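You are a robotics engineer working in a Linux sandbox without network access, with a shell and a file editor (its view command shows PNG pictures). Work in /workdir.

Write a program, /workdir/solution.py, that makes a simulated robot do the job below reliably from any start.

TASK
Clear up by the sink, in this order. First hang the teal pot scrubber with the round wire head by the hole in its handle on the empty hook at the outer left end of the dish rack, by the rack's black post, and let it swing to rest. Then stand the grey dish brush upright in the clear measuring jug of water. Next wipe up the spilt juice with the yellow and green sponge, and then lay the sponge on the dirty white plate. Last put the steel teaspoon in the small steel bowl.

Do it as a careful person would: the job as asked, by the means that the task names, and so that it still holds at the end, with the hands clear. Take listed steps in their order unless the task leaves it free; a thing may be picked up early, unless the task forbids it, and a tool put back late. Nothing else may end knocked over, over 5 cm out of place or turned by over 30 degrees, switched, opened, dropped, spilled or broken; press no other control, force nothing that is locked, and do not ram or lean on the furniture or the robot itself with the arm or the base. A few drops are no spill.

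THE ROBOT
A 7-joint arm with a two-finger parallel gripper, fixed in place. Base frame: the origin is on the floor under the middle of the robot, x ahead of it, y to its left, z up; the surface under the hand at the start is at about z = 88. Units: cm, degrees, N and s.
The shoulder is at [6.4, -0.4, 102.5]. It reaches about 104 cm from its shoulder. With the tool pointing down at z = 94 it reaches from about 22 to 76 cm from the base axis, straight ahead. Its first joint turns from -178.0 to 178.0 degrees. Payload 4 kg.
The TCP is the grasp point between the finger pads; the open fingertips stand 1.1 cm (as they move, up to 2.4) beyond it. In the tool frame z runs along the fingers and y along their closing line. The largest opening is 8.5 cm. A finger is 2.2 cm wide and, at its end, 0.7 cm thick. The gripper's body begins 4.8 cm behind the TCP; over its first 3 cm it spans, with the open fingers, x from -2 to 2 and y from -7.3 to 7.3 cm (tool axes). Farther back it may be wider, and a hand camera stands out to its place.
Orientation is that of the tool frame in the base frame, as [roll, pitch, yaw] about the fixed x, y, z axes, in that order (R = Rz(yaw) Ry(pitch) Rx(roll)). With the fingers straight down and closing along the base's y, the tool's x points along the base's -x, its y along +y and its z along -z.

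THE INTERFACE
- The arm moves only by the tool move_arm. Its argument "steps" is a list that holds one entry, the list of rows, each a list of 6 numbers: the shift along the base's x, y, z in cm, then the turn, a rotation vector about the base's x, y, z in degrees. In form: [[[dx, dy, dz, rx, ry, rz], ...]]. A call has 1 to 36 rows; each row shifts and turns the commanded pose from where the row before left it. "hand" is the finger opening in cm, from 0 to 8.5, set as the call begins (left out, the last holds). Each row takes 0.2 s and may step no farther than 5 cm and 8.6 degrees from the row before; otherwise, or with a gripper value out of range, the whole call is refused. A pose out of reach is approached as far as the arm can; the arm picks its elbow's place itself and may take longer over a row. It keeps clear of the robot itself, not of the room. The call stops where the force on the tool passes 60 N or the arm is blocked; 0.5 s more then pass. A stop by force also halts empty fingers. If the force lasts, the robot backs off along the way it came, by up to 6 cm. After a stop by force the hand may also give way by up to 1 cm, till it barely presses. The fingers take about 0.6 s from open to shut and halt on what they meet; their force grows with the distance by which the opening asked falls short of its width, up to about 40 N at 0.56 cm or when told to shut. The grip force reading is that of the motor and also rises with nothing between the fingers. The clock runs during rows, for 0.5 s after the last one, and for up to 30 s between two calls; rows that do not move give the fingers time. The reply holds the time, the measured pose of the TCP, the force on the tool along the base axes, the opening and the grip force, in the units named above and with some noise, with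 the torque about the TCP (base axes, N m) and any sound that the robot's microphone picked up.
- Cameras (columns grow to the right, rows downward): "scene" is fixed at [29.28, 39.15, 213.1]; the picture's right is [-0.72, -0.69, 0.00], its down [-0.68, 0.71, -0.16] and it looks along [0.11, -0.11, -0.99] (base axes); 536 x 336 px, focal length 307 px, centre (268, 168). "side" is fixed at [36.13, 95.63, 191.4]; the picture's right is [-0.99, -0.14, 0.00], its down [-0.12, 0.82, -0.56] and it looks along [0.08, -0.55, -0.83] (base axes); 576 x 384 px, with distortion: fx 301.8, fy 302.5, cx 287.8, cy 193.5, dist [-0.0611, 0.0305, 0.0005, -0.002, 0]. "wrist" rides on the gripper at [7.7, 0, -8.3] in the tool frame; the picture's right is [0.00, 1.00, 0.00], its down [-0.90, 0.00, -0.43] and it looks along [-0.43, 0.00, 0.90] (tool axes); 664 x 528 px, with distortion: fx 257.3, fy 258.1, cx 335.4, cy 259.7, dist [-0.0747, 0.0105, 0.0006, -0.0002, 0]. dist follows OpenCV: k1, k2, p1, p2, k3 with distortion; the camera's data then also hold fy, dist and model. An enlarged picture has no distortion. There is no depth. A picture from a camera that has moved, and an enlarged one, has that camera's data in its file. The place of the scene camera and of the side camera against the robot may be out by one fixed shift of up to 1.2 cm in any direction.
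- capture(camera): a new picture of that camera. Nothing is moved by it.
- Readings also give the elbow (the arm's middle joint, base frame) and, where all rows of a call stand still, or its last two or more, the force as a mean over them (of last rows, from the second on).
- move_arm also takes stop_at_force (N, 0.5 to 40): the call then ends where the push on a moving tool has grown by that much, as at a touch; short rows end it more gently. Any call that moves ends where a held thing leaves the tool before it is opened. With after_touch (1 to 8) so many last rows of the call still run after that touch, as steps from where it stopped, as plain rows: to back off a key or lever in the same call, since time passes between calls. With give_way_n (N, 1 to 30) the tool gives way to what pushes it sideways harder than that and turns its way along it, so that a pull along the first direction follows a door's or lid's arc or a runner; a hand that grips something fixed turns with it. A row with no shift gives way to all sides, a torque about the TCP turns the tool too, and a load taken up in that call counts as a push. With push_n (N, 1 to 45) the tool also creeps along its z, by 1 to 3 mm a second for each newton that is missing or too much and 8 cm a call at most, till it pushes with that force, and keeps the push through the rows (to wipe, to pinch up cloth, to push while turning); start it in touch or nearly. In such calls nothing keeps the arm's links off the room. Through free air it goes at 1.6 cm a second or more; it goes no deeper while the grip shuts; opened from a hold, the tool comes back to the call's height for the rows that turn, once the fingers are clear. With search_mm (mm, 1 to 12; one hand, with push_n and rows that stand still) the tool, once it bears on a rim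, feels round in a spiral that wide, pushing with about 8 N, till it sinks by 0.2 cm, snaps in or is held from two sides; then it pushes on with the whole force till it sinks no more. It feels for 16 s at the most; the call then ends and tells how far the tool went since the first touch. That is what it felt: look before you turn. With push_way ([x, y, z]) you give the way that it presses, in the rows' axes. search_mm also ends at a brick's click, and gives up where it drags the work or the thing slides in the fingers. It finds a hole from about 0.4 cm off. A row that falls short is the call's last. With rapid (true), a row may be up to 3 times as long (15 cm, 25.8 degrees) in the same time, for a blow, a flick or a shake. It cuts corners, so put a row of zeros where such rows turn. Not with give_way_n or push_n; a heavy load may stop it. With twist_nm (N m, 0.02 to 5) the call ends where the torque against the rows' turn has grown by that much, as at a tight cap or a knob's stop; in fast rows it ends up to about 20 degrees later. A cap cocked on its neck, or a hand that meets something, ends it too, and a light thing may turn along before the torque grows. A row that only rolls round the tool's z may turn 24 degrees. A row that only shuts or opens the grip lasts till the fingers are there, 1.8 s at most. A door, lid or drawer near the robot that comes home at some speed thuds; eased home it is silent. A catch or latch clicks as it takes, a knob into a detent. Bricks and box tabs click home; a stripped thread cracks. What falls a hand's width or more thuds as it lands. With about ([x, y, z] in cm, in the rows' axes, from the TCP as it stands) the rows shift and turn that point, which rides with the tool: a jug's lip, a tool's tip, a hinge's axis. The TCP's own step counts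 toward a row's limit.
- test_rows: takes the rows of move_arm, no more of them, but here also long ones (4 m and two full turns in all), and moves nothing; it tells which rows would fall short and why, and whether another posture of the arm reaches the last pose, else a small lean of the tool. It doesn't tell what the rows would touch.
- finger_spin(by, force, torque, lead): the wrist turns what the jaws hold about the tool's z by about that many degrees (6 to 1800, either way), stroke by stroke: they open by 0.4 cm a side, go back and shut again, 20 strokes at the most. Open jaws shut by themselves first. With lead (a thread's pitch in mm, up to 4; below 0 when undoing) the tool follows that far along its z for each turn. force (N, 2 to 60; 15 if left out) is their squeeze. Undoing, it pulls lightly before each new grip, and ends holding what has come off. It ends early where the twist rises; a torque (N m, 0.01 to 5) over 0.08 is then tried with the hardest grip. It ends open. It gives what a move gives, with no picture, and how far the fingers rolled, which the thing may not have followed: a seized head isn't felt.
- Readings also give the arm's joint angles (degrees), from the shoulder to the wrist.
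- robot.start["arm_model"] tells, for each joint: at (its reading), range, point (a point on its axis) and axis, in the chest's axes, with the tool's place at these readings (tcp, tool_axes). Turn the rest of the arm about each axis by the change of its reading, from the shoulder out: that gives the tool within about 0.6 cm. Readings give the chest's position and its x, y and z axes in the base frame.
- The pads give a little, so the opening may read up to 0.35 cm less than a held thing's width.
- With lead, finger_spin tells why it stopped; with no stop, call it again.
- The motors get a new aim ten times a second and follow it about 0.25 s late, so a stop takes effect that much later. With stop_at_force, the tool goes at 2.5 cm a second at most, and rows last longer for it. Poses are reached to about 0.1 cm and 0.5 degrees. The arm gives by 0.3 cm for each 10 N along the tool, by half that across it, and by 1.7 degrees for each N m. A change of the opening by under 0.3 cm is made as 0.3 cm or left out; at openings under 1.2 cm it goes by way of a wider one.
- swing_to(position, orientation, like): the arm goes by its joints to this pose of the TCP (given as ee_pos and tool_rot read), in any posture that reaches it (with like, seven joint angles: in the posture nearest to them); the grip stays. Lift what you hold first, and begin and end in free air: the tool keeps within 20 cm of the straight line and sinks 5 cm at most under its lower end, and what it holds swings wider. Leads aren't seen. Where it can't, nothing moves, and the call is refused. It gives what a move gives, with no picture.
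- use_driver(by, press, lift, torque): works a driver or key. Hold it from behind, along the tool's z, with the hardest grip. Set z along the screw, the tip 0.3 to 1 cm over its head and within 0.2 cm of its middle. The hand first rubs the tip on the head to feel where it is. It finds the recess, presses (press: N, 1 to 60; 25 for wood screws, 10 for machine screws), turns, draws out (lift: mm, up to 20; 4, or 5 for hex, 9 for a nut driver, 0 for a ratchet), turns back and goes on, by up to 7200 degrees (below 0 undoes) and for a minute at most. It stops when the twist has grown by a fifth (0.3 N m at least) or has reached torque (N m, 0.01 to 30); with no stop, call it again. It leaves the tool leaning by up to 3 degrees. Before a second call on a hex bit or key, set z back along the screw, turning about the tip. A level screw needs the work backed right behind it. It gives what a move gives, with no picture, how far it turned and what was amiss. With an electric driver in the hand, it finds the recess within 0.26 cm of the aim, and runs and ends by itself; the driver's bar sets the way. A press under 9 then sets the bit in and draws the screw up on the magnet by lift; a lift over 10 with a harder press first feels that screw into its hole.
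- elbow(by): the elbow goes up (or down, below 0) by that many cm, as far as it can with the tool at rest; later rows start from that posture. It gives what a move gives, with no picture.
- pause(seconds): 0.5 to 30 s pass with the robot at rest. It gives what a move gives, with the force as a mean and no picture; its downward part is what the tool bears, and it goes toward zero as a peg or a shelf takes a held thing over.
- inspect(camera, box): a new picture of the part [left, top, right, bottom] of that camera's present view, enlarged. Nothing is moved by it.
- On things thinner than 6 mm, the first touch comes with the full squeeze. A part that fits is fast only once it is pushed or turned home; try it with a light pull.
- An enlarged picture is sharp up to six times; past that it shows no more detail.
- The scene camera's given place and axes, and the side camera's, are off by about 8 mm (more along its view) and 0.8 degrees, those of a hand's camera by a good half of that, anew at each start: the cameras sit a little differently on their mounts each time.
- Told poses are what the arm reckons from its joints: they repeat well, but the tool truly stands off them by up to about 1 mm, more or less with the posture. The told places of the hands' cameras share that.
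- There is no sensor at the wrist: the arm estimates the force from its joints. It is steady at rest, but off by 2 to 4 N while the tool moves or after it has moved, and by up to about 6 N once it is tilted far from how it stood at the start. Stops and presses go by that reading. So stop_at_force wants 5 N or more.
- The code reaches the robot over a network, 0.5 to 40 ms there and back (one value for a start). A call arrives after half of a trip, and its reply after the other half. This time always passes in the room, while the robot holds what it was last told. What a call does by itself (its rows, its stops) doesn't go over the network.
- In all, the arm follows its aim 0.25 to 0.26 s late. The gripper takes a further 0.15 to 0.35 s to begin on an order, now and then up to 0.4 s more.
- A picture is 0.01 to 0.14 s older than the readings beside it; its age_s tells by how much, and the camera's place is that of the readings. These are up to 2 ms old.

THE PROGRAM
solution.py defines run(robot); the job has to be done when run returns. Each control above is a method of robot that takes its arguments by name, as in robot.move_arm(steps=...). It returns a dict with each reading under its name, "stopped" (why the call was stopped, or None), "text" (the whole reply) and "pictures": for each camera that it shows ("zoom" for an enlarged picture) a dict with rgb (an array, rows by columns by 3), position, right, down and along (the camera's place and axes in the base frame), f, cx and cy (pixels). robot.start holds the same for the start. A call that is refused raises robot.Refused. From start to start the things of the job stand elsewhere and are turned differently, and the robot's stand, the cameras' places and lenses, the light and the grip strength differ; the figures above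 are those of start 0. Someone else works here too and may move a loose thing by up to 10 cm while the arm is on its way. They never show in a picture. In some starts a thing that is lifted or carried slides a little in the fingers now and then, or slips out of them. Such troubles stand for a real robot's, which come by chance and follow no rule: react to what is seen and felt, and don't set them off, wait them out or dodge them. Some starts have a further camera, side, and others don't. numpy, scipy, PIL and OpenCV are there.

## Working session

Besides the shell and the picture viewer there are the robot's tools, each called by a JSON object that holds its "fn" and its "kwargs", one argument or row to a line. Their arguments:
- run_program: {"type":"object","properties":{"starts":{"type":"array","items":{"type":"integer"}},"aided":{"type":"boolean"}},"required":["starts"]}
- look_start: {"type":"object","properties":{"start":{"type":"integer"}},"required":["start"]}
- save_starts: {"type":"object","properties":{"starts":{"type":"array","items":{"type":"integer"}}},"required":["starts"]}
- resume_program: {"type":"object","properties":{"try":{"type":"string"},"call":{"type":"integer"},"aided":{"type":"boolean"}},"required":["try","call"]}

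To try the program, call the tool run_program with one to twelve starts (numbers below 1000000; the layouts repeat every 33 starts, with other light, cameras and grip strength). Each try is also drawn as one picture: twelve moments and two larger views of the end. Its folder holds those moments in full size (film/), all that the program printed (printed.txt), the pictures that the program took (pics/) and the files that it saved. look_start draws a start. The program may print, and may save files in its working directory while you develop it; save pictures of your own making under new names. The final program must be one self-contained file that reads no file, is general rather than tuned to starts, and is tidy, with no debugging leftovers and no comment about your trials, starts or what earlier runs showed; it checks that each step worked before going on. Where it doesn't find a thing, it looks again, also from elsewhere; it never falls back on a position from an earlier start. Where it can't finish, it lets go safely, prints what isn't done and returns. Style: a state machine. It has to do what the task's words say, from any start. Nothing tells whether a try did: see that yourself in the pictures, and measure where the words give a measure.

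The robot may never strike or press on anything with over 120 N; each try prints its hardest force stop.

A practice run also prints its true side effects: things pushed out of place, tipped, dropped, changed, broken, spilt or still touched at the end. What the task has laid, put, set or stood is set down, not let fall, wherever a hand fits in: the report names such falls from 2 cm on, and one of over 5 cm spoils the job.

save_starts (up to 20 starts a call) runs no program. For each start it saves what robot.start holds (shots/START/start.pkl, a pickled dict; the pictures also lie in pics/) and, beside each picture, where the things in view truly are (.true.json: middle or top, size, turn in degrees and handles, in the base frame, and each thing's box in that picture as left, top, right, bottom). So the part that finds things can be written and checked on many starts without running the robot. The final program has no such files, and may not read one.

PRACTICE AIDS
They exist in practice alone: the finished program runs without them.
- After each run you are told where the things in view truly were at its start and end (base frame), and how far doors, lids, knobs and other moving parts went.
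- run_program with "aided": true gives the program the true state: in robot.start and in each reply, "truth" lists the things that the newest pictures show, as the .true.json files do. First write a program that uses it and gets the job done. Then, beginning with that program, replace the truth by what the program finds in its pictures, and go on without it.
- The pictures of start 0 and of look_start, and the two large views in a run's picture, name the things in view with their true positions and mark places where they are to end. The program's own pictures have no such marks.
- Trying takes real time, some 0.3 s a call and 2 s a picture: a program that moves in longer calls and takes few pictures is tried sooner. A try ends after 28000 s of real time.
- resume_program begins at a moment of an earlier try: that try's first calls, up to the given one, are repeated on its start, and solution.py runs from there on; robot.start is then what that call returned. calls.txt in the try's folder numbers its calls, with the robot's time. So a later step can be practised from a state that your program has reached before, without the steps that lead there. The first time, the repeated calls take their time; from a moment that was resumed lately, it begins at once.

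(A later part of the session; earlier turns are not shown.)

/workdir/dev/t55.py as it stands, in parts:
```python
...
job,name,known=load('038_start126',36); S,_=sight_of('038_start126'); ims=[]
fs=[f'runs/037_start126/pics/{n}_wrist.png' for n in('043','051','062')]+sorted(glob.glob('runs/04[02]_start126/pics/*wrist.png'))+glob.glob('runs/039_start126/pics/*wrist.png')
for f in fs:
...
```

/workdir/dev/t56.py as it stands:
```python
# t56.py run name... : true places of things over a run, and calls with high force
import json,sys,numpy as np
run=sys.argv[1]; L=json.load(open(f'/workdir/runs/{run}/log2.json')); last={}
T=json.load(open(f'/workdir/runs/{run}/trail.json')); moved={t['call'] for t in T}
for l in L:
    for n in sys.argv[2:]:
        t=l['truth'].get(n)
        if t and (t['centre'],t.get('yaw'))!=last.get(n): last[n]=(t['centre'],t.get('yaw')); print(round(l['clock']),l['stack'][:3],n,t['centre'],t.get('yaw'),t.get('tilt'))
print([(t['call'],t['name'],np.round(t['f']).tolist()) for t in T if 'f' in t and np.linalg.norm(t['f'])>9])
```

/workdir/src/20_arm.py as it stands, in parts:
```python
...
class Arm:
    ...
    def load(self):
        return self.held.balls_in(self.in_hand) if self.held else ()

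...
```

```bash
cd /workdir/dev; for s in 303 302 305 308 310; do python t56.py 058_start$s "steel bowl" ; done; sed -n '180,192p' ../runs/058_start303/calls.txt; python - <<'E'
import json,numpy as np
T=json.load(open('/workdir/runs/058_start303/trail.json'))
for t in T[-16:]: print({k:(np.round(v,1).tolist() if isinstance(v,list) else v) for k,v in t.items()})
E
```

```text
13 ['survey', 'g', 'run'] steel bowl [86.5, -10.0, 90.7] -90.0 0
328 ['resting', 'is_in_vessel', 'check'] steel bowl [85.5, -9.4, 90.7] -91.0 0
[]
13 ['survey', 'g', 'run'] steel bowl [86.6, -5.0, 90.7] -90.0 0
284 ['gone', 'confirm', 'set_down'] steel bowl [86.5, -5.0, 90.7] -90.0 0
294 ['resting', 'is_in_vessel', 'check'] steel bowl [86.4, -4.4, 90.7] -88.0 0
[]
12 ['survey', 'g', 'run'] steel bowl [81.5, -5.0, 90.7] -90.0 0
286 ['resting', 'is_in_vessel', 'check'] steel bowl [81.0, -4.5, 90.7] -87.0 0
[]
10 ['survey', 'g', 'run'] steel bowl [54.1, -61.2, 90.7] -135.0 0
305 ['resting', 'is_in_vessel', 'check'] steel bowl [54.3, -60.5, 90.7] -131.0 0
[]
12 ['survey', 'g', 'run'] steel bowl [81.5, -15.0, 90.7] -90.0 0
288 ['resting', 'is_in_vessel', 'check'] steel bowl [81.4, -15.9, 90.7] -92.0 0
[]
180 309.2 s swing_to
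181 311.0 s swing_to
182 312.8 s swing_to
183 315.0 s swing_to
184 316.5 s move_arm
185 318.4 s move_arm
186 320.7 s move_arm
187 320.8 s capture
188 322.0 s move_arm
189 323.1 s move_arm
190 325.1 s move_arm
191 327.1 s swing_to
192 328.2 s swing_to
{'call': 181, 'name': 'swing_to', 'q': [4.2, 3.7, 0.1, 115.7, -35.1, 44.6, 83.4], 'like': [-3.1, 4.0, -7.8, 115.4, -34.1, 44.3, 82.6], 'f': [1.3, 0.0, -1.3], 'stopped': None, 'opening': 0.59, 'held': 'teaspoon'}
{'call': 182, 'name': 'swing_to', 'q': [-18.4, -2.9, -8.8, 105.4, -44.3, 43.2, 101.5], 'like': [-21.8, -2.8, -12.0, 105.3, -44.5, 43.4, 101.9], 'f': [-0.3, -0.5, -0.8], 'stopped': None, 'opening': 0.59, 'held': 'teaspoon'}
{'call': 183, 'name': 'swing_to', 'q': [-26.8, 21.7, 0.5, 92.7, -38.5, 42.8, 104.8], 'like': [-27.7, 21.7, -1.0, 92.5, -37.0, 42.5, 103.6], 'f': [1.2, -0.7, 0.1], 'stopped': None, 'opening': 0.59, 'held': 'teaspoon'}
{'call': 184, 'name': 'swing_to', 'q': [-15.1, 47.1, 1.7, 59.2, -45.0, 41.8, 94.9], 'like': [-15.7, 47.0, 0.4, 59.4, -43.7, 41.2, 94.3], 'f': [0.6, 0.9, -0.5], 'stopped': None, 'opening': 0.59, 'held': 'teaspoon'}
{'call': 185, 'name': 'move_arm', 'q': [-16.4, 49.1, -1.1, 62.4, -46.7, 37.2, 99.4], 'like': None, 'f': [1.0, 0.5, 0.5], 'stopped': None, 'opening': 0.59, 'held': 'teaspoon'}
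{'call': 186, 'name': 'move_arm', 'q': [-17.5, 51.1, -3.7, 64.5, -48.0, 33.7, 103.2], 'like': None, 'f': [1.4, -0.1, -0.1], 'stopped': None, 'opening': 0.59, 'held': 'teaspoon'}
{'call': 187, 'name': 'move_arm', 'q': [-17.6, 51.5, -4.4, 65.7, -48.5, 31.4, 104.4], 'like': None, 'f': [1.0, 1.0, 2.2], 'stopped': None, 'opening': 0.59, 'held': 'teaspoon'}
{'call': 189, 'name': 'move_arm', 'q': [-17.6, 51.5, -4.4, 65.8, -48.4, 31.5, 104.4], 'like': None, 'f': [1.0, -1.0, 1.8], 'stopped': None, 'opening': 1.96, 'held': None}
{'call': 190, 'name': 'move_arm', 'q': [-17.8, 51.7, -4.6, 65.6, -48.5, 31.6, 104.5], 'like': None, 'f': [0.8, -1.3, 2.0], 'stopped': None, 'opening': 2.75, 'held': None}
{'call': 191, 'name': 'move_arm', 'q': [-21.1, 42.8, -4.3, 73.5, -49.7, 34.5, 106.8], 'like': None, 'f': [1.3, 0.4, -0.4], 'stopped': None, 'opening': 2.75, 'held': None}
{'call': 192, 'name': 'swing_to', 'q': [-30.6, 29.3, 0.5, 84.5, -60.8, 36.9, 120.1], 'like': [-30.8, 29.4, 0.2, 84.6, -60.8, 36.8, 120.1], 'f': [0.6, 0.6, 0.0], 'stopped': None, 'opening': 2.75, 'held': None}
{'call': 193, 'name': 'swing_to', 'q': [-26.9, 22.9, -0.3, 94.5, -62.3, 35.3, 120.3], 'like': [-26.8, 23.0, 0.1, 94.2, -61.8, 35.7, 119.7], 'f': [1.0, -0.2, 0.2], 'stopped': None, 'opening': 2.75, 'held': None}
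{'call': 195, 'name': 'swing_to', 'q': [-25.6, 10.1, 0.3, 86.7, -50.1, 45.5, 94.0], 'like': [-26.3, 10.2, -0.5, 86.4, -49.9, 45.7, 93.7], 'f': [1.1, -0.7, -1.0], 'stopped': None, 'opening': 2.75, 'held': None}
{'call': 196, 'name': 'swing_to', 'q': [-19.8, 5.2, 2.2, 84.7, -33.3, 58.6, 62.6], 'like': [-21.8, 5.3, -0.2, 84.5, -32.7, 58.5, 61.7], 'f': [0.8, -1.0, -0.9], 'stopped': None, 'opening': 2.75, 'held': None}
{'call': 197, 'name': 'swing_to', 'q': [-16.8, -0.2, 2.5, 82.4, -16.8, 70.9, 31.4], 'like': [-19.0, -0.1, 0.1, 82.1, -16.3, 71.0, 30.9], 'f': [1.0, -0.4, -1.3], 'stopped': None, 'opening': 2.75, 'held': None}
{'call': 198, 'name': 'swing_to', 'q': [-17.4, -6.8, -0.4, 78.8, -0.6, 83.0, 1.1], 'like': [-16.3, -6.8, 0.5, 78.7, -0.5, 83.1, 0.7], 'f': [0.3, 1.1, -0.9], 'stopped': None, 'opening': 2.75, 'held': None}
```

```bash
cd /workdir; cp dev/final_v4.py solution.py; python -c "import solution"
```

```text
(no output)
```

{"fn": "run_program", "kwargs": {
  "starts": [160,161,162,163,164,165,166,167,168,179,180,181]
}}

```text
start 160: the program ran to its end; ended at 304 s after 173 calls; force stops 0; side effects: none; picture: runs/059_start160/film.png
truly, at the start (base frame, cm): pot scrubber middle [42.1, -16.7, 89.4], turned -45.0 degrees; can opener hook top [70.0, -58.7, 116.7], turned -135.0 degrees; dish brush middle [81.1, -14.3, 90.0], turned -44.0 degrees; sponge middle [68.2, -15.1, 89.6]; lunch plate middle [72.6, 13.9, 89.0], turned 44.0 degrees; teaspoon middle [45.7, 3.1, 88.7], turned -136.0 degrees; steel bowl middle [57.7, -64.7, 90.7], turned -135.0 degrees; measuring jug middle [47.5, -35.5, 95.2], turned -164.0 degrees
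truly, at the end (base frame, cm): pot scrubber middle [69.9, -58.4, 105.3], turned 37.0 degrees; can opener hook top [70.0, -58.7, 116.7], turned -135.0 degrees; dish brush middle [48.9, -32.5, 99.6], turned -89.0 degrees; sponge middle [72.9, 14.1, 90.2]; lunch plate middle [72.6, 13.9, 89.0], turned 44.0 degrees; teaspoon middle [56.4, -68.2, 92.1], turned 66.0 degrees; steel bowl middle [57.7, -64.7, 90.7], turned -135.0 degrees
truly, parts that move: cutlery drawer slides from 0 (shut) to 420 (open) mm: 0 at the start, 0 to 0 on the way, 0 at the end; utensil drawer slides from 0 (shut) to 420 (open) mm: 0 at the start, 0 to 0 on the way, 0 at the end; tea drawer slides from 0 (shut) to 420 (open) mm: 0 at the start, 0 to 0 on the way, 0 at the end; spray bottle trigger turns from 0 (shut) to 20 (open) degrees: -0 at the start, -0 to -0 on the way, -0 at the end; tap spout turns from 0 (shut) to 35 (open) degrees: 0 at the start, 0 to 0 on the way, 0 at the end; tap lever turns from 0 (shut) to 48 (open) degrees: 0 at the start, 0 to 0 on the way, 0 at the end

start 161: the program ran to its end; ended at 529 s after 333 calls; force stops 0; side effects: none; picture: runs/059_start161/film.png
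truly, at the start (base frame, cm): pot scrubber middle [31.5, -7.1, 89.4], turned 0.0 degrees; can opener hook top [81.0, -17.0, 116.7], turned -90.0 degrees; dish brush middle [57.5, 40.5, 90.0], turned 66.0 degrees; sponge middle [50.0, 14.5, 89.6]; lunch plate middle [30.5, 33.7, 89.0], turned 98.0 degrees; teaspoon middle [21.9, 1.1, 88.7], turned 110.0 degrees; steel bowl middle [76.5, -30.0, 90.7], turned -90.0 degrees; plastic beaker middle [59.5, 4.6, 97.7], turned -90.0 degrees; plastic beaker middle [59.5, 4.6, 94.3], turned -90.0 degrees; sugar jar lid middle [66.7, 2.7, 98.1], turned -90.0 degrees; salt spoon middle [67.1, -4.3, 97.6], turned -115.0 degrees; salt jar lid middle [67.1, -4.3, 98.3], turned -90.0 degrees
truly, at the end (base frame, cm): pot scrubber middle [80.8, -17.0, 105.3], turned 89.0 degrees; can opener hook top [81.0, -17.0, 116.7], turned -90.0 degrees; dish brush middle [60.0, -19.5, 99.8], turned 154.0 degrees; sponge middle [30.7, 33.4, 90.2]; lunch plate middle [30.5, 33.7, 89.0], turned 98.0 degrees; teaspoon middle [75.8, -33.5, 91.9], turned 111.0 degrees; steel bowl middle [76.5, -30.4, 90.7], turned -92.0 degrees; measuring jug middle [57.3, -19.8, 95.2], turned -105.0 degrees; rice bowl middle [74.6, -26.9, 128.1], turned -66.0 degrees; patterned bowl middle [74.6, -30.9, 127.3], turned 94.0 degrees; marbled dish middle [75.3, -36.8, 128.6], turned 96.0 degrees; salt spoon middle [67.1, -4.3, 97.6], turned -115.0 degrees; salt jar lid middle [67.1, -4.3, 98.3], turned -90.0 degrees; plastic beaker middle [59.5, 4.6, 97.7], turned -90.0 degrees
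truly, parts that move: tap spout turns from 0 (shut) to 35 (open) degrees: 0 at the start, 0 to 0 on the way, 0 at the end; cutlery drawer slides from 0 (shut) to 420 (open) mm: 0 at the start, 0 to 0 on the way, 0 at the end; utensil drawer slides from 0 (shut) to 420 (open) mm: 0 at the start, 0 to 0 on the way, 0 at the end; spray bottle trigger turns from 0 (shut) to 20 (open) degrees: -0 at the start, -0 to -0 on the way, -0 at the end; tea drawer slides from 0 (shut) to 420 (open) mm: 0 at the start, 0 to 0 on the way, 0 at the end; kettle switch turns from 0 (shut) to 14 (open) degrees: 0 at the start, 0 to 0 on the way, 0 at the end; right plate cupboard door turns from 0 (shut) to 80 (open) degrees: 0 at the start, 0 to 0 on the way, 0 at the end; tap lever turns from 0 (shut) to 48 (open) degrees: 0 at the start, 0 to 0 on the way, 0 at the end
stand: the dish brush has slid in the fingers
stand: the arm fell short of its goal
stand: the dish brush has slid in the fingers
shift: the dish brush has slid in the fingers
stand: the brush did not go into the jug
stand: the dish brush has slid in the fingers

start 162: the program ran to its end; ended at 392 s after 229 calls; force stops 0; side effects: none; picture: runs/059_start162/film.png
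truly, at the start (base frame, cm): pot scrubber middle [36.5, 7.9, 89.4], turned 0.0 degrees; can opener hook top [86.0, -2.0, 116.7], turned -90.0 degrees; dish brush middle [62.5, 37.2, 90.0], turned 1.0 degrees; sponge middle [55.0, 29.5, 89.6]; lunch plate middle [46.0, 53.0, 89.0], turned -82.0 degrees; teaspoon middle [25.4, 31.9, 88.7], turned -90.0 degrees; steel bowl middle [81.5, -15.0, 90.7], turned -90.0 degrees; measuring jug middle [57.3, -9.3, 95.2], turned 175.0 degrees; rice bowl middle [79.6, -11.9, 128.1], turned -66.0 degrees; patterned bowl middle [79.6, -15.9, 127.3], turned 94.0 degrees
truly, at the end (base frame, cm): pot scrubber middle [85.7, -1.9, 105.3], turned 76.0 degrees; can opener hook top [86.0, -2.0, 116.7], turned -90.0 degrees; dish brush middle [56.5, -7.4, 99.1], turned -38.0 degrees; sponge middle [45.8, 53.0, 90.2]; lunch plate middle [46.0, 53.0, 89.0], turned -82.0 degrees; teaspoon middle [82.8, -17.9, 91.9], turned 92.0 degrees; steel bowl middle [81.5, -15.0, 90.7], turned -90.0 degrees; measuring jug middle [57.3, -9.3, 95.2], turned 175.0 degrees; rice bowl middle [79.6, -11.9, 128.1], turned -66.0 degrees; patterned bowl middle [79.6, -15.9, 127.3], turned 94.0 degrees; marbled dish middle [80.3, -21.8, 128.6], turned 96.0 degrees
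truly, parts that move: cutlery drawer slides from 0 (shut) to 420 (open) mm: 0 at the start, 0 to 0 on the way, 0 at the end; utensil drawer slides from 0 (shut) to 420 (open) mm: 0 at the start, 0 to 0 on the way, 0 at the end; spray bottle trigger turns from 0 (shut) to 20 (open) degrees: -0 at the start, -0 to -0 on the way, -0 at the end; tea drawer slides from 0 (shut) to 420 (open) mm: 0 at the start, 0 to 0 on the way, 0 at the end; tap spout turns from 0 (shut) to 35 (open) degrees: 0 at the start, 0 to 0 on the way, 0 at the end; kettle switch turns from 0 (shut) to 14 (open) degrees: 0 at the start, 0 to 0 on the way, 0 at the end; tap lever turns from 0 (shut) to 48 (open) degrees: 0 at the start, 0 to 0 on the way, 0 at the end
pick: the teaspoon is no longer where it was
pick: the teaspoon slipped out of the fingers

start 163: the program ran to its end; ended at 322 s after 186 calls; force stops 0; side effects: none; picture: runs/059_start163/film.png
truly, at the start (base frame, cm): pot scrubber middle [41.5, 17.9, 89.4], turned 0.0 degrees; can opener hook top [91.0, 8.0, 116.7], turned -90.0 degrees; dish brush middle [67.5, 47.2, 90.0], turned 1.0 degrees; sponge middle [65.2, 63.7, 89.6]; lunch plate middle [41.0, 59.3, 89.0], turned 162.0 degrees; teaspoon middle [32.1, 25.5, 88.7], turned 87.0 degrees; steel bowl middle [86.6, -5.0, 90.7], turned -90.0 degrees; measuring jug middle [68.2, 4.2, 95.2], turned -67.0 degrees
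truly, at the end (base frame, cm): pot scrubber middle [90.7, 8.0, 105.3], turned 91.0 degrees; can opener hook top [91.0, 8.0, 116.7], turned -90.0 degrees; dish brush middle [69.6, 7.1, 99.8], turned -142.0 degrees; sponge middle [41.0, 59.3, 90.2]; lunch plate middle [41.0, 59.3, 89.0], turned 162.0 degrees; teaspoon middle [87.0, -0.8, 92.1], turned -105.0 degrees; steel bowl middle [86.1, -4.6, 90.7], turned -87.0 degrees; patterned bowl middle [84.6, -5.9, 127.3], turned 94.0 degrees; rice bowl middle [84.6, -1.8, 128.1], turned -66.0 degrees; measuring jug middle [68.2, 4.2, 95.2], turned -67.0 degrees; marbled dish middle [85.3, -11.8, 128.6], turned 96.0 degrees
truly, parts that move: tap spout turns from 0 (shut) to 35 (open) degrees: 0 at the start, 0 to 0 on the way, 0 at the end; cutlery drawer slides from 0 (shut) to 420 (open) mm: 0 at the start, 0 to 0 on the way, 0 at the end; utensil drawer slides from 0 (shut) to 420 (open) mm: 0 at the start, 0 to 0 on the way, 0 at the end; tea drawer slides from 0 (shut) to 420 (open) mm: 0 at the start, 0 to 0 on the way, 0 at the end; spray bottle trigger turns from 0 (shut) to 20 (open) degrees: -0 at the start, -0 to -0 on the way, -0 at the end; kettle switch turns from 0 (shut) to 14 (open) degrees: 0 at the start, 0 to 0 on the way, 0 at the end
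pick: the pot scrubber is no longer where it was

start 164: the program ran to its end; ended at 304 s after 177 calls; force stops 0; side effects: none; picture: runs/059_start164/film.png
truly, at the start (base frame, cm): pot scrubber middle [41.5, 17.9, 89.4], turned 0.0 degrees; can opener hook top [91.0, 8.0, 116.7], turned -90.0 degrees; dish brush middle [67.5, 47.2, 90.0], turned 1.0 degrees; sponge middle [67.9, 57.7, 89.6]; lunch plate middle [42.0, 57.0, 89.0], turned -90.0 degrees; teaspoon middle [32.3, 35.1, 88.7], turned 75.0 degrees; steel bowl middle [86.5, -5.0, 90.7], turned -90.0 degrees; measuring jug middle [57.7, 15.0, 95.2], turned -167.0 degrees
truly, at the end (base frame, cm): pot scrubber middle [90.7, 8.0, 105.3], turned 90.0 degrees; can opener hook top [91.0, 8.0, 116.7], turned -90.0 degrees; dish brush middle [59.9, 17.8, 99.8], turned -96.0 degrees; sponge middle [42.1, 56.8, 90.2]; lunch plate middle [42.0, 57.0, 89.0], turned -90.0 degrees; teaspoon middle [86.0, -9.5, 92.1], turned 118.0 degrees; steel bowl middle [86.1, -5.6, 90.7], turned -93.0 degrees; patterned bowl middle [84.6, -5.9, 127.3], turned 94.0 degrees; rice bowl middle [84.6, -1.9, 128.1], turned -66.0 degrees; marbled dish middle [85.3, -11.8, 128.6], turned 96.0 degrees; measuring jug middle [57.7, 14.9, 95.2], turned -167.0 degrees
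truly, parts that move: tap spout turns from 0 (shut) to 35 (open) degrees: 0 at the start, 0 to 0 on the way, 0 at the end; cutlery drawer slides from 0 (shut) to 420 (open) mm: 0 at the start, 0 to 0 on the way, 0 at the end; utensil drawer slides from 0 (shut) to 420 (open) mm: 0 at the start, 0 to 0 on the way, 0 at the end; spray bottle trigger turns from 0 (shut) to 20 (open) degrees: -0 at the start, -0 to -0 on the way, -0 at the end; tea drawer slides from 0 (shut) to 420 (open) mm: 0 at the start, 0 to 0 on the way, 0 at the end; kettle switch turns from 0 (shut) to 14 (open) degrees: 0 at the start, 0 to 0 on the way, 0 at the end; tap lever turns from 0 (shut) to 48 (open) degrees: 0 at the start, 0 to 0 on the way, 0 at the end

start 165: the program ran to its end; ended at 305 s after 173 calls; force stops 0; side effects: none; picture: runs/059_start165/film.png
truly, at the start (base frame, cm): pot scrubber middle [36.5, 17.9, 89.4], turned 0.0 degrees; can opener hook top [86.0, 8.0, 116.7], turned -90.0 degrees; dish brush middle [62.5, 47.2, 90.0], turned 1.0 degrees; sponge middle [55.0, 39.5, 89.6]; lunch plate middle [35.2, 64.2, 89.0], turned -67.0 degrees; teaspoon middle [28.4, 32.8, 88.7], turned -78.0 degrees; steel bowl middle [81.5, -5.0, 90.7], turned -90.0 degrees; plastic beaker middle [64.5, 29.6, 97.7], turned -90.0 degrees; measuring jug middle [56.9, 1.7, 95.2], turned -157.0 degrees; salt spoon middle [72.1, 20.7, 97.6], turned -115.0 degrees; plastic beaker middle [64.5, 29.6, 94.3], turned -90.0 degrees; salt jar lid middle [72.1, 20.7, 98.3], turned -90.0 degrees; sugar jar lid middle [71.7, 27.7, 98.1], turned -90.0 degrees; rice bowl middle [79.6, -1.9, 128.1], turned -66.0 degrees; salt jar middle [72.1, 20.7, 93.2], turned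 -90.0 degrees; sugar jar middle [71.7, 27.7, 93.2], turned -90.0 degrees
truly, at the end (base frame, cm): pot scrubber middle [85.7, 8.0, 105.3], turned 85.0 degrees; can opener hook top [86.0, 8.0, 116.7], turned -90.0 degrees; dish brush middle [55.6, 3.6, 99.2], turned -33.0 degrees; sponge middle [35.2, 64.3, 90.2]; lunch plate middle [35.2, 64.2, 89.0], turned -67.0 degrees; teaspoon middle [82.1, -8.4, 92.0], turned 113.0 degrees; steel bowl middle [81.3, -5.1, 90.7], turned -90.0 degrees; measuring jug middle [56.9, 1.7, 95.2], turned -157.0 degrees; rice bowl middle [79.6, -1.9, 128.1], turned -66.0 degrees; patterned bowl middle [79.6, -5.9, 127.3], turned 94.0 degrees; marbled dish middle [80.3, -11.8, 128.6], turned 96.0 degrees; ribbed glass middle [84.4, -20.0, 130.3], turned -90.0 degrees; salt spoon middle [72.1, 20.7, 97.6], turned -115.0 degrees
truly, parts that move: cutlery drawer slides from 0 (shut) to 420 (open) mm: 0 at the start, 0 to 0 on the way, 0 at the end; utensil drawer slides from 0 (shut) to 420 (open) mm: 0 at the start, 0 to 0 on the way, 0 at the end; spray bottle trigger turns from 0 (shut) to 20 (open) degrees: -0 at the start, -0 to -0 on the way, -0 at the end; tea drawer slides from 0 (shut) to 420 (open) mm: 0 at the start, 0 to 0 on the way, 0 at the end; tap spout turns from 0 (shut) to 35 (open) degrees: 0 at the start, 0 to 0 on the way, 0 at the end; tap lever turns from 0 (shut) to 48 (open) degrees: 0 at the start, 0 to 0 on the way, 0 at the end

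start 166: the program ran to its end; ended at 326 s after 196 calls; force stops 0; side effects: none; picture: runs/059_start166/film.png
truly, at the start (base frame, cm): pot scrubber middle [36.5, 17.9, 89.4], turned 0.0 degrees; can opener hook top [86.0, 8.0, 116.7], turned -90.0 degrees; dish brush middle [65.8, 51.4, 90.0], turned 89.0 degrees; sponge middle [54.3, 47.6, 89.6]; lunch plate middle [34.1, 60.3, 89.0], turned 87.0 degrees; teaspoon middle [27.3, 31.0, 88.7], turned 79.0 degrees; steel bowl middle [81.6, -5.0, 90.7], turned -90.0 degrees
truly, at the end (base frame, cm): pot scrubber middle [85.8, 7.9, 105.3], turned 92.0 degrees; can opener hook top [86.0, 8.0, 116.7], turned -90.0 degrees; dish brush middle [52.6, -0.7, 99.1], turned -41.0 degrees; sponge middle [34.3, 60.3, 90.2]; lunch plate middle [34.1, 60.3, 89.0], turned 87.0 degrees; teaspoon middle [81.8, -8.0, 91.9], turned 100.0 degrees; steel bowl middle [81.5, -5.0, 90.7], turned -90.0 degrees; measuring jug middle [55.3, -1.2, 95.2], turned 78.0 degrees; patterned bowl middle [79.6, -5.9, 127.3], turned 94.0 degrees; rice bowl middle [79.6, -1.8, 128.1], turned -66.0 degrees; marbled dish middle [80.3, -11.8, 128.6], turned 96.0 degrees; ribbed glass middle [84.4, -20.0, 130.3], turned -90.0 degrees; tap spout middle [79.2, -29.5, 114.0], turned to 0.0 degrees (shut 0.0, open 35.0)
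truly, parts that move: tap spout turns from 0 (shut) to 35 (open) degrees: 0 at the start, 0 to 0 on the way, 0 at the end; cutlery drawer slides from 0 (shut) to 420 (open) mm: 0 at the start, 0 to 0 on the way, 0 at the end; utensil drawer slides from 0 (shut) to 420 (open) mm: 0 at the start, 0 to 0 on the way, 0 at the end; spray bottle trigger turns from 0 (shut) to 20 (open) degrees: -0 at the start, -0 to -0 on the way, -0 at the end; kettle switch turns from 0 (shut) to 14 (open) degrees: 0 at the start, 0 to 0 on the way, 0 at the end; tea drawer slides from 0 (shut) to 420 (open) mm: 0 at the start, 0 to 0 on the way, 0 at the end; tap lever turns from 0 (shut) to 48 (open) degrees: 0 at the start, 0 to 0 on the way, 0 at the end

start 167: the program ran to its end; ended at 281 s after 163 calls; force stops 0; side effects: jug tipped; spilled 348 ml or g; jug was pushed out of place; something was spilt; picture: runs/059_start167/film.png
truly, at the start (base frame, cm): pot scrubber middle [41.5, 17.9, 89.4], turned 0.0 degrees; can opener hook top [91.0, 8.0, 116.7], turned -90.0 degrees; dish brush middle [67.5, 47.2, 90.0], turned 1.0 degrees; sponge middle [64.0, 39.5, 89.6]; lunch plate middle [59.1, 63.2, 89.0], turned -86.0 degrees; teaspoon middle [32.5, 30.0, 88.7], turned -93.0 degrees; steel bowl middle [86.5, -5.0, 90.7], turned -90.0 degrees; measuring jug middle [57.0, 11.8, 95.2], turned -58.0 degrees
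truly, at the end (base frame, cm): pot scrubber middle [90.7, 8.0, 105.3], turned 87.0 degrees; can opener hook top [91.0, 8.0, 116.7], turned -90.0 degrees; dish brush middle [72.1, 5.7, 90.3], turned 139.0 degrees; jug top [58.4, 15.6, 93.0], turned -117.0 degrees; sponge middle [59.1, 63.2, 90.2]; lunch plate middle [59.1, 63.2, 89.0], turned -86.0 degrees; teaspoon middle [87.8, -1.5, 92.0], turned -115.0 degrees; steel bowl middle [87.4, -5.0, 90.7], turned -88.0 degrees; patterned bowl middle [84.6, -5.9, 127.3], turned 94.0 degrees; rice bowl middle [84.6, -1.9, 128.1], turned -66.0 degrees; marbled dish middle [85.3, -11.8, 128.6], turned 96.0 degrees; measuring jug middle [63.8, 11.1, 92.8], turned -117.0 degrees
truly, parts that move: cutlery drawer slides from 0 (shut) to 420 (open) mm: 0 at the start, 0 to 0 on the way, 0 at the end; utensil drawer slides from 0 (shut) to 420 (open) mm: 0 at the start, 0 to 0 on the way, 0 at the end; tea drawer slides from 0 (shut) to 420 (open) mm: 0 at the start, 0 to 0 on the way, 0 at the end; kettle switch turns from 0 (shut) to 14 (open) degrees: 0 at the start, 0 to 0 on the way, 0 at the end

start 168: the program ran to its end; ended at 302 s after 187 calls; force stops 0; side effects: none; picture: runs/059_start168/film.png
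truly, at the start (base frame, cm): pot scrubber middle [36.5, 12.9, 89.4], turned 0.0 degrees; can opener hook top [86.0, 3.0, 116.7], turned -90.0 degrees; dish brush middle [62.5, 42.2, 90.0], turned 1.0 degrees; sponge middle [60.4, 52.5, 89.6]; lunch plate middle [36.0, 57.5, 89.0], turned 10.0 degrees; teaspoon middle [29.2, 32.6, 88.7], turned 53.0 degrees; steel bowl middle [81.5, -10.0, 90.7], turned -90.0 degrees
truly, at the end (base frame, cm): pot scrubber middle [85.7, 3.0, 105.3], turned 92.0 degrees; can opener hook top [86.0, 3.0, 116.7], turned -90.0 degrees; dish brush middle [57.9, -2.1, 99.3], turned -36.0 degrees; sponge middle [36.2, 57.6, 90.2]; lunch plate middle [36.0, 57.5, 89.0], turned 10.0 degrees; teaspoon middle [82.8, -13.4, 92.1], turned 107.0 degrees; steel bowl middle [81.5, -10.0, 90.7], turned -90.0 degrees; measuring jug middle [59.9, -2.6, 95.2], turned 96.0 degrees; patterned bowl middle [79.6, -10.9, 127.3], turned 94.0 degrees; rice bowl middle [79.6, -6.9, 128.1], turned -66.0 degrees; marbled dish middle [80.3, -16.8, 128.6], turned 96.0 degrees
truly, parts that move: tap spout turns from 0 (shut) to 35 (open) degrees: 0 at the start, 0 to 0 on the way, 0 at the end; cutlery drawer slides from 0 (shut) to 420 (open) mm: 0 at the start, 0 to 0 on the way, 0 at the end; spray bottle trigger turns from 0 (shut) to 20 (open) degrees: -0 at the start, -0 to -0 on the way, -0 at the end; tea drawer slides from 0 (shut) to 420 (open) mm: 0 at the start, 0 to 0 on the way, 0 at the end; kettle switch turns from 0 (shut) to 14 (open) degrees: 0 at the start, 0 to 0 on the way, 0 at the end; tap lever turns from 0 (shut) to 48 (open) degrees: 0 at the start, 0 to 0 on the way, 0 at the end

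start 179: the program ran to its end; ended at 328 s after 195 calls; force stops 0; side effects: none; picture: runs/059_start179/film.png
truly, at the start (base frame, cm): pot scrubber middle [36.5, 7.9, 89.4], turned 0.0 degrees; can opener hook top [86.0, -2.0, 116.7], turned -90.0 degrees; dish brush middle [62.5, 37.2, 90.0], turned 1.0 degrees; sponge middle [55.0, 29.5, 89.6]; lunch plate middle [54.8, 58.9, 89.0], turned 1.0 degrees; teaspoon middle [29.2, 32.9, 88.7], turned -125.0 degrees; steel bowl middle [81.5, -15.0, 90.7], turned -90.0 degrees
truly, at the end (base frame, cm): pot scrubber middle [85.5, -2.0, 105.4], turned 81.0 degrees; can opener hook top [86.0, -2.0, 116.7], turned -90.0 degrees; dish brush middle [51.6, -7.3, 99.8], turned -120.0 degrees; sponge middle [55.0, 59.2, 90.2]; lunch plate middle [54.8, 58.9, 89.0], turned 1.0 degrees; teaspoon middle [78.6, -17.4, 92.0], turned 59.0 degrees; steel bowl middle [80.8, -15.0, 90.7], turned -92.0 degrees; measuring jug middle [51.5, -9.5, 95.2], turned -7.0 degrees; patterned bowl middle [79.6, -15.9, 127.3], turned 94.0 degrees; rice bowl middle [79.6, -11.9, 128.1], turned -66.0 degrees; marbled dish middle [80.3, -21.8, 128.6], turned 96.0 degrees
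truly, parts that move: tap spout turns from 0 (shut) to 35 (open) degrees: 0 at the start, 0 to 0 on the way, 0 at the end; cutlery drawer slides from 0 (shut) to 420 (open) mm: 0 at the start, 0 to 0 on the way, 0 at the end; utensil drawer slides from 0 (shut) to 420 (open) mm: 0 at the start, 0 to 0 on the way, 0 at the end; spray bottle trigger turns from 0 (shut) to 20 (open) degrees: -0 at the start, -0 to -0 on the way, -0 at the end; tea drawer slides from 0 (shut) to 420 (open) mm: 0 at the start, 0 to 0 on the way, 0 at the end; kettle switch turns from 0 (shut) to 14 (open) degrees: 0 at the start, 0 to 0 on the way, 0 at the end; tap lever turns from 0 (shut) to 48 (open) degrees: 0 at the start, 0 to 0 on the way, 0 at the end
stand: the dish brush slipped out of the fingers

start 180: the program ran to its end; ended at 286 s after 171 calls; force stops 0; side effects: none; picture: runs/059_start180/film.png
truly, at the start (base frame, cm): pot scrubber middle [36.5, 12.9, 89.4], turned 0.0 degrees; can opener hook top [86.0, 3.0, 116.7], turned -90.0 degrees; dish brush middle [62.5, 42.2, 90.0], turned 1.0 degrees; sponge middle [55.0, 34.5, 89.6]; lunch plate middle [39.3, 58.2, 89.0], turned -13.0 degrees; teaspoon middle [29.7, 33.6, 88.7], turned 169.0 degrees; steel bowl middle [81.5, -10.0, 90.7], turned -90.0 degrees; plastic beaker middle [64.5, 24.6, 97.7], turned -90.0 degrees; plastic beaker middle [64.5, 24.6, 94.3], turned -90.0 degrees; measuring jug middle [54.3, 4.8, 95.2], turned -170.0 degrees
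truly, at the end (base frame, cm): pot scrubber middle [85.7, 3.0, 105.3], turned 85.0 degrees; can opener hook top [86.0, 3.0, 116.7], turned -90.0 degrees; dish brush middle [54.0, 7.2, 99.3], turned -42.0 degrees; sponge middle [39.1, 58.3, 90.2]; lunch plate middle [39.3, 58.2, 89.0], turned -13.0 degrees; teaspoon middle [81.0, -14.0, 92.0], turned 96.0 degrees; steel bowl middle [81.3, -10.5, 90.7], turned -92.0 degrees; measuring jug middle [54.3, 4.8, 95.2], turned -170.0 degrees; rice bowl middle [79.6, -6.9, 128.1], turned -66.0 degrees; patterned bowl middle [79.6, -10.9, 127.3], turned 94.0 degrees; marbled dish middle [80.3, -16.8, 128.6], turned 96.0 degrees; ribbed glass middle [84.4, -25.0, 130.3], turned -90.0 degrees
truly, parts that move: cutlery drawer slides from 0 (shut) to 420 (open) mm: 0 at the start, 0 to 0 on the way, 0 at the end; utensil drawer slides from 0 (shut) to 420 (open) mm: 0 at the start, 0 to 0 on the way, 0 at the end; spray bottle trigger turns from 0 (shut) to 20 (open) degrees: -0 at the start, -0 to -0 on the way, -0 at the end; tea drawer slides from 0 (shut) to 420 (open) mm: 0 at the start, 0 to 0 on the way, 0 at the end; kettle switch turns from 0 (shut) to 14 (open) degrees: 0 at the start, 0 to 0 on the way, 0 at the end; tap spout turns from 0 (shut) to 35 (open) degrees: 0 at the start, 0 to 0 on the way, 0 at the end

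start 181: the program ran to its end; ended at 295 s after 174 calls; force stops 0; side effects: none; picture: runs/059_start181/film.png
truly, at the start (base frame, cm): pot scrubber middle [36.5, 17.9, 89.4], turned 0.0 degrees; can opener hook top [86.0, 8.0, 116.7], turned -90.0 degrees; dish brush middle [62.5, 47.2, 90.0], turned 1.0 degrees; sponge middle [55.0, 39.5, 89.6]; lunch plate middle [33.4, 63.5, 89.0], turned -154.0 degrees; teaspoon middle [27.1, 29.8, 88.7], turned -103.0 degrees; steel bowl middle [81.5, -5.0, 90.7], turned -90.0 degrees
truly, at the end (base frame, cm): pot scrubber middle [85.8, 8.0, 105.3], turned 82.0 degrees; can opener hook top [86.0, 8.0, 116.7], turned -90.0 degrees; dish brush middle [47.7, 0.2, 99.1], turned -6.0 degrees; sponge middle [33.2, 63.3, 90.2]; lunch plate middle [33.4, 63.5, 89.0], turned -154.0 degrees; teaspoon middle [82.5, -0.9, 92.0], turned -108.0 degrees; steel bowl middle [81.8, -4.5, 90.7], turned -84.0 degrees; measuring jug middle [51.7, -1.0, 95.2], turned -51.0 degrees; patterned bowl middle [79.6, -5.9, 127.3], turned 94.0 degrees; rice bowl middle [79.6, -1.9, 128.1], turned -66.0 degrees; marbled dish middle [80.3, -11.8, 128.6], turned 96.0 degrees; ribbed glass middle [84.4, -20.0, 130.3], turned -90.0 degrees; tap spout middle [79.2, -29.5, 114.0], turned to 0.0 degrees (shut 0.0, open 35.0)
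truly, parts that move: tap spout turns from 0 (shut) to 35 (open) degrees: 0 at the start, 0 to 0 on the way, 0 at the end; cutlery drawer slides from 0 (shut) to 420 (open) mm: 0 at the start, 0 to 0 on the way, 0 at the end; utensil drawer slides from 0 (shut) to 420 (open) mm: 0 at the start, 0 to 0 on the way, 0 at the end; tea drawer slides from 0 (shut) to 420 (open) mm: 0 at the start, 0 to 0 on the way, 0 at the end; kettle switch turns from 0 (shut) to 14 (open) degrees: 0 at the start, 0 to 0 on the way, 0 at the end
```

View /workdir/runs/059_start167/film.png

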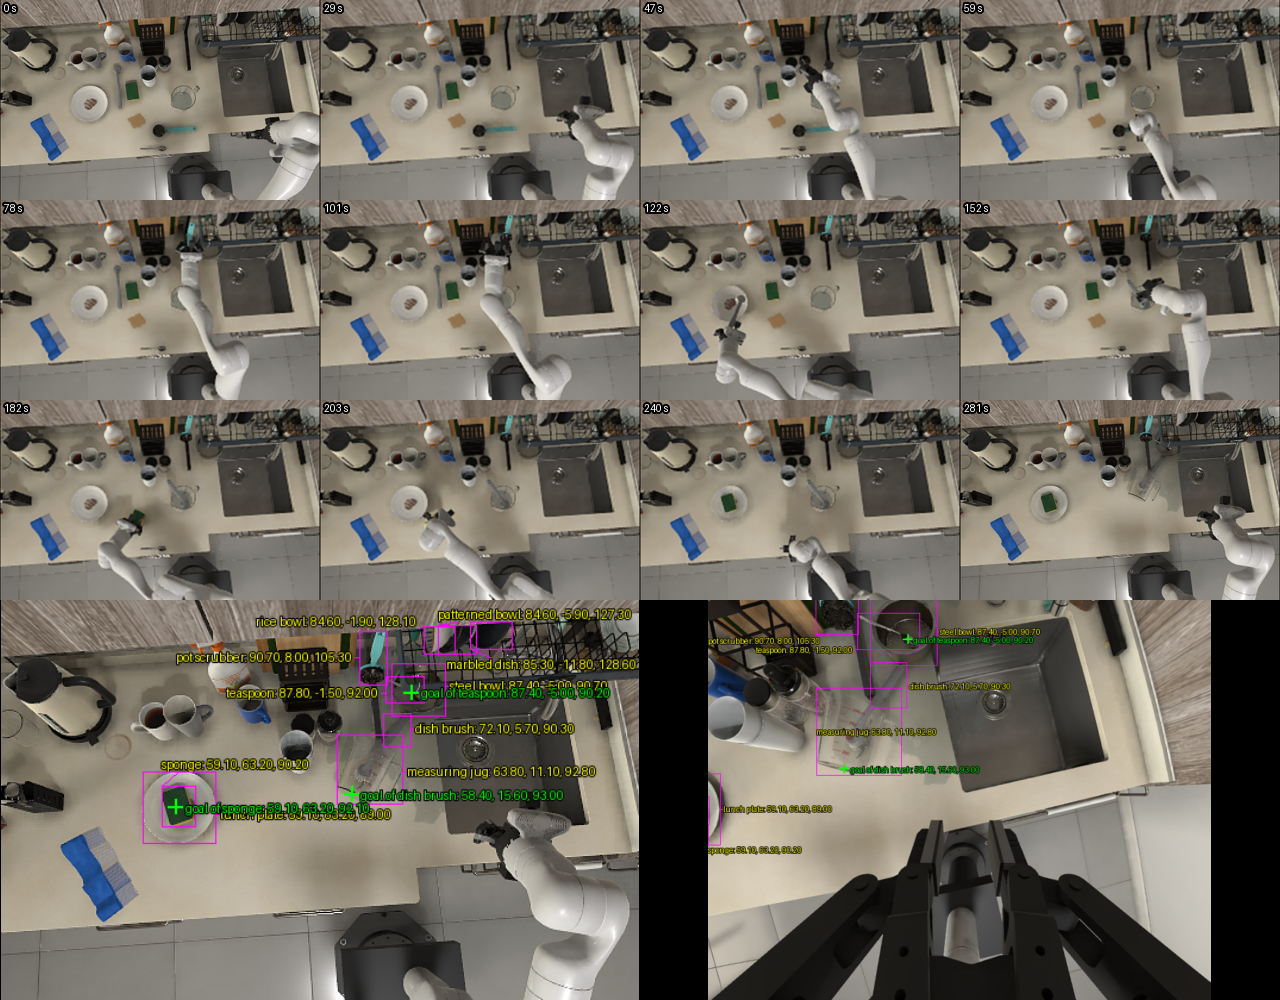

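```bash
cd /workdir/dev; cat w.py | head -20; awk '{printf "%s %s %s | ", $1,$2,$NF}' ../runs/059_start167/calls.txt | cut -c1-2600 | tail -c 1500
```

```text
# w.py scale cols run first last [kind]: pictures of any run by their file number
from ds import *
sc,cols,run,a,b=float(sys.argv[1]),int(sys.argv[2]),sys.argv[3],int(sys.argv[4]),int(sys.argv[5]); kind=sys.argv[6] if len(sys.argv)>6 else ''
n=lambda f:int(os.path.basename(f).split('_')[0])
fs=sorted((f for f in glob.glob(f'runs/{run}/pics/*{kind}.png') if a<=n(f)<=b),key=n)
grid([label(cv2.resize(cv2.imread(f),None,fx=sc,fy=sc,interpolation=cv2.INTER_AREA),os.path.basename(f)) for f in fs],cols)
00.5 swing_to | 62 102.6 swing_to | 63 104.3 swing_to | 64 105.4 swing_to | 65 106.8 move_arm | 66 106.8 capture | 67 108.4 move_arm | 68 110.7 move_arm | 69 113.2 move_arm | 70 113.2 capture | 71 115.3 move_arm | 72 116.3 pause | 73 118.5 move_arm | 74 118.5 capture | 75 122.4 swing_to | 76 122.4 capture | 77 125.2 swing_to | 78 125.2 capture | 79 127.7 swing_to | 80 127.7 capture | 81 130.0 swing_to | 82 130.0 capture | 83 132.4 swing_to | 84 132.4 capture | 85 134.7 move_arm | 86 134.7 capture | 87 135.9 move_arm | 88 143.1 move_arm | 89 143.1 capture | 90 145.5 move_arm | 91 146.2 move_arm | 92 147.7 move_arm | 93 148.9 move_arm | 94 150.0 move_arm | 95 151.9 move_arm | 96 154.3 swing_to | 97 154.4 capture | 98 158.8 swing_to | 99 160.2 swing_to | 100 161.5 move_arm | 101 161.5 capture | 102 163.1 move_arm | 103 165.4 move_arm | 104 167.7 move_arm | 105 167.7 capture | 106 169.2 move_arm | 107 170.2 pause | 108 171.6 move_arm | 109 174.4 swing_to | 110 174.5 capture | 111 178.1 swing_to | 112 181.9 move_arm | 113 184.6 move_arm | 114 192.4 move_arm | 115 198.9 move_arm | 116 200.4 move_arm | 117 202.8 swing_to | 118 202.9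 capture | 119 205.4 swing_to | 120 207.7 swing_to | 121 209.2 move_arm | 122 210.9 move_arm | 123 213.3 move_arm | 124 213.3 capture | 125 215.5 move_arm | 126 216.7 move_arm | 127 218.6 move_arm | 128 220.3 swing_to | 129 220.3 capture | 130 225.1 swing_to | 131 227.1 swing_to | 132 228.4 swing_to | 133 229.6 move_arm | 134 229.6 capture | 135 231.7 mo
```

```bash
cd /workdir/dev; sed -n '135,170p' ../runs/059_start167/calls.txt | awk '{printf "%s %s %s | ", $1,$2,$NF}'; ls ../runs/059_start167/pics | grep wrist.png | sed 's/_wrist.png//' | tr '\n' ' '; python w.py 0.7 3 059_start167 96 200 wrist; ls ../runs/059_start167/
```

```text
135 231.7 move_arm | 136 234.0 move_arm | 137 236.3 move_arm | 138 236.3 capture | 139 237.6 move_arm | 140 238.7 pause | 141 240.2 move_arm | 142 243.5 swing_to | 143 245.6 swing_to | 144 247.2 swing_to | 145 248.8 swing_to | 146 250.3 move_arm | 147 252.2 move_arm | 148 254.5 move_arm | 149 254.5 capture | 150 255.6 move_arm | 151 256.5 move_arm | 152 258.4 move_arm | 153 261.1 swing_to | 154 263.2 swing_to | 155 265.4 swing_to | 156 267.9 swing_to | 157 267.9 capture | 158 271.4 swing_to | 159 273.8 swing_to | 160 276.1 swing_to | 161 278.1 swing_to | 162 279.4 swing_to | 163 280.9 swing_to | 000 008 010 012 034 039 044 046 049 051 053 056 058 069 071 073 081 086 090 093 095 097 100 102 104 108 117 122 126 132 143 149 155 161 165 178 186 calls.txt
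film
film.png
pics
printed.txt
solution.py
```

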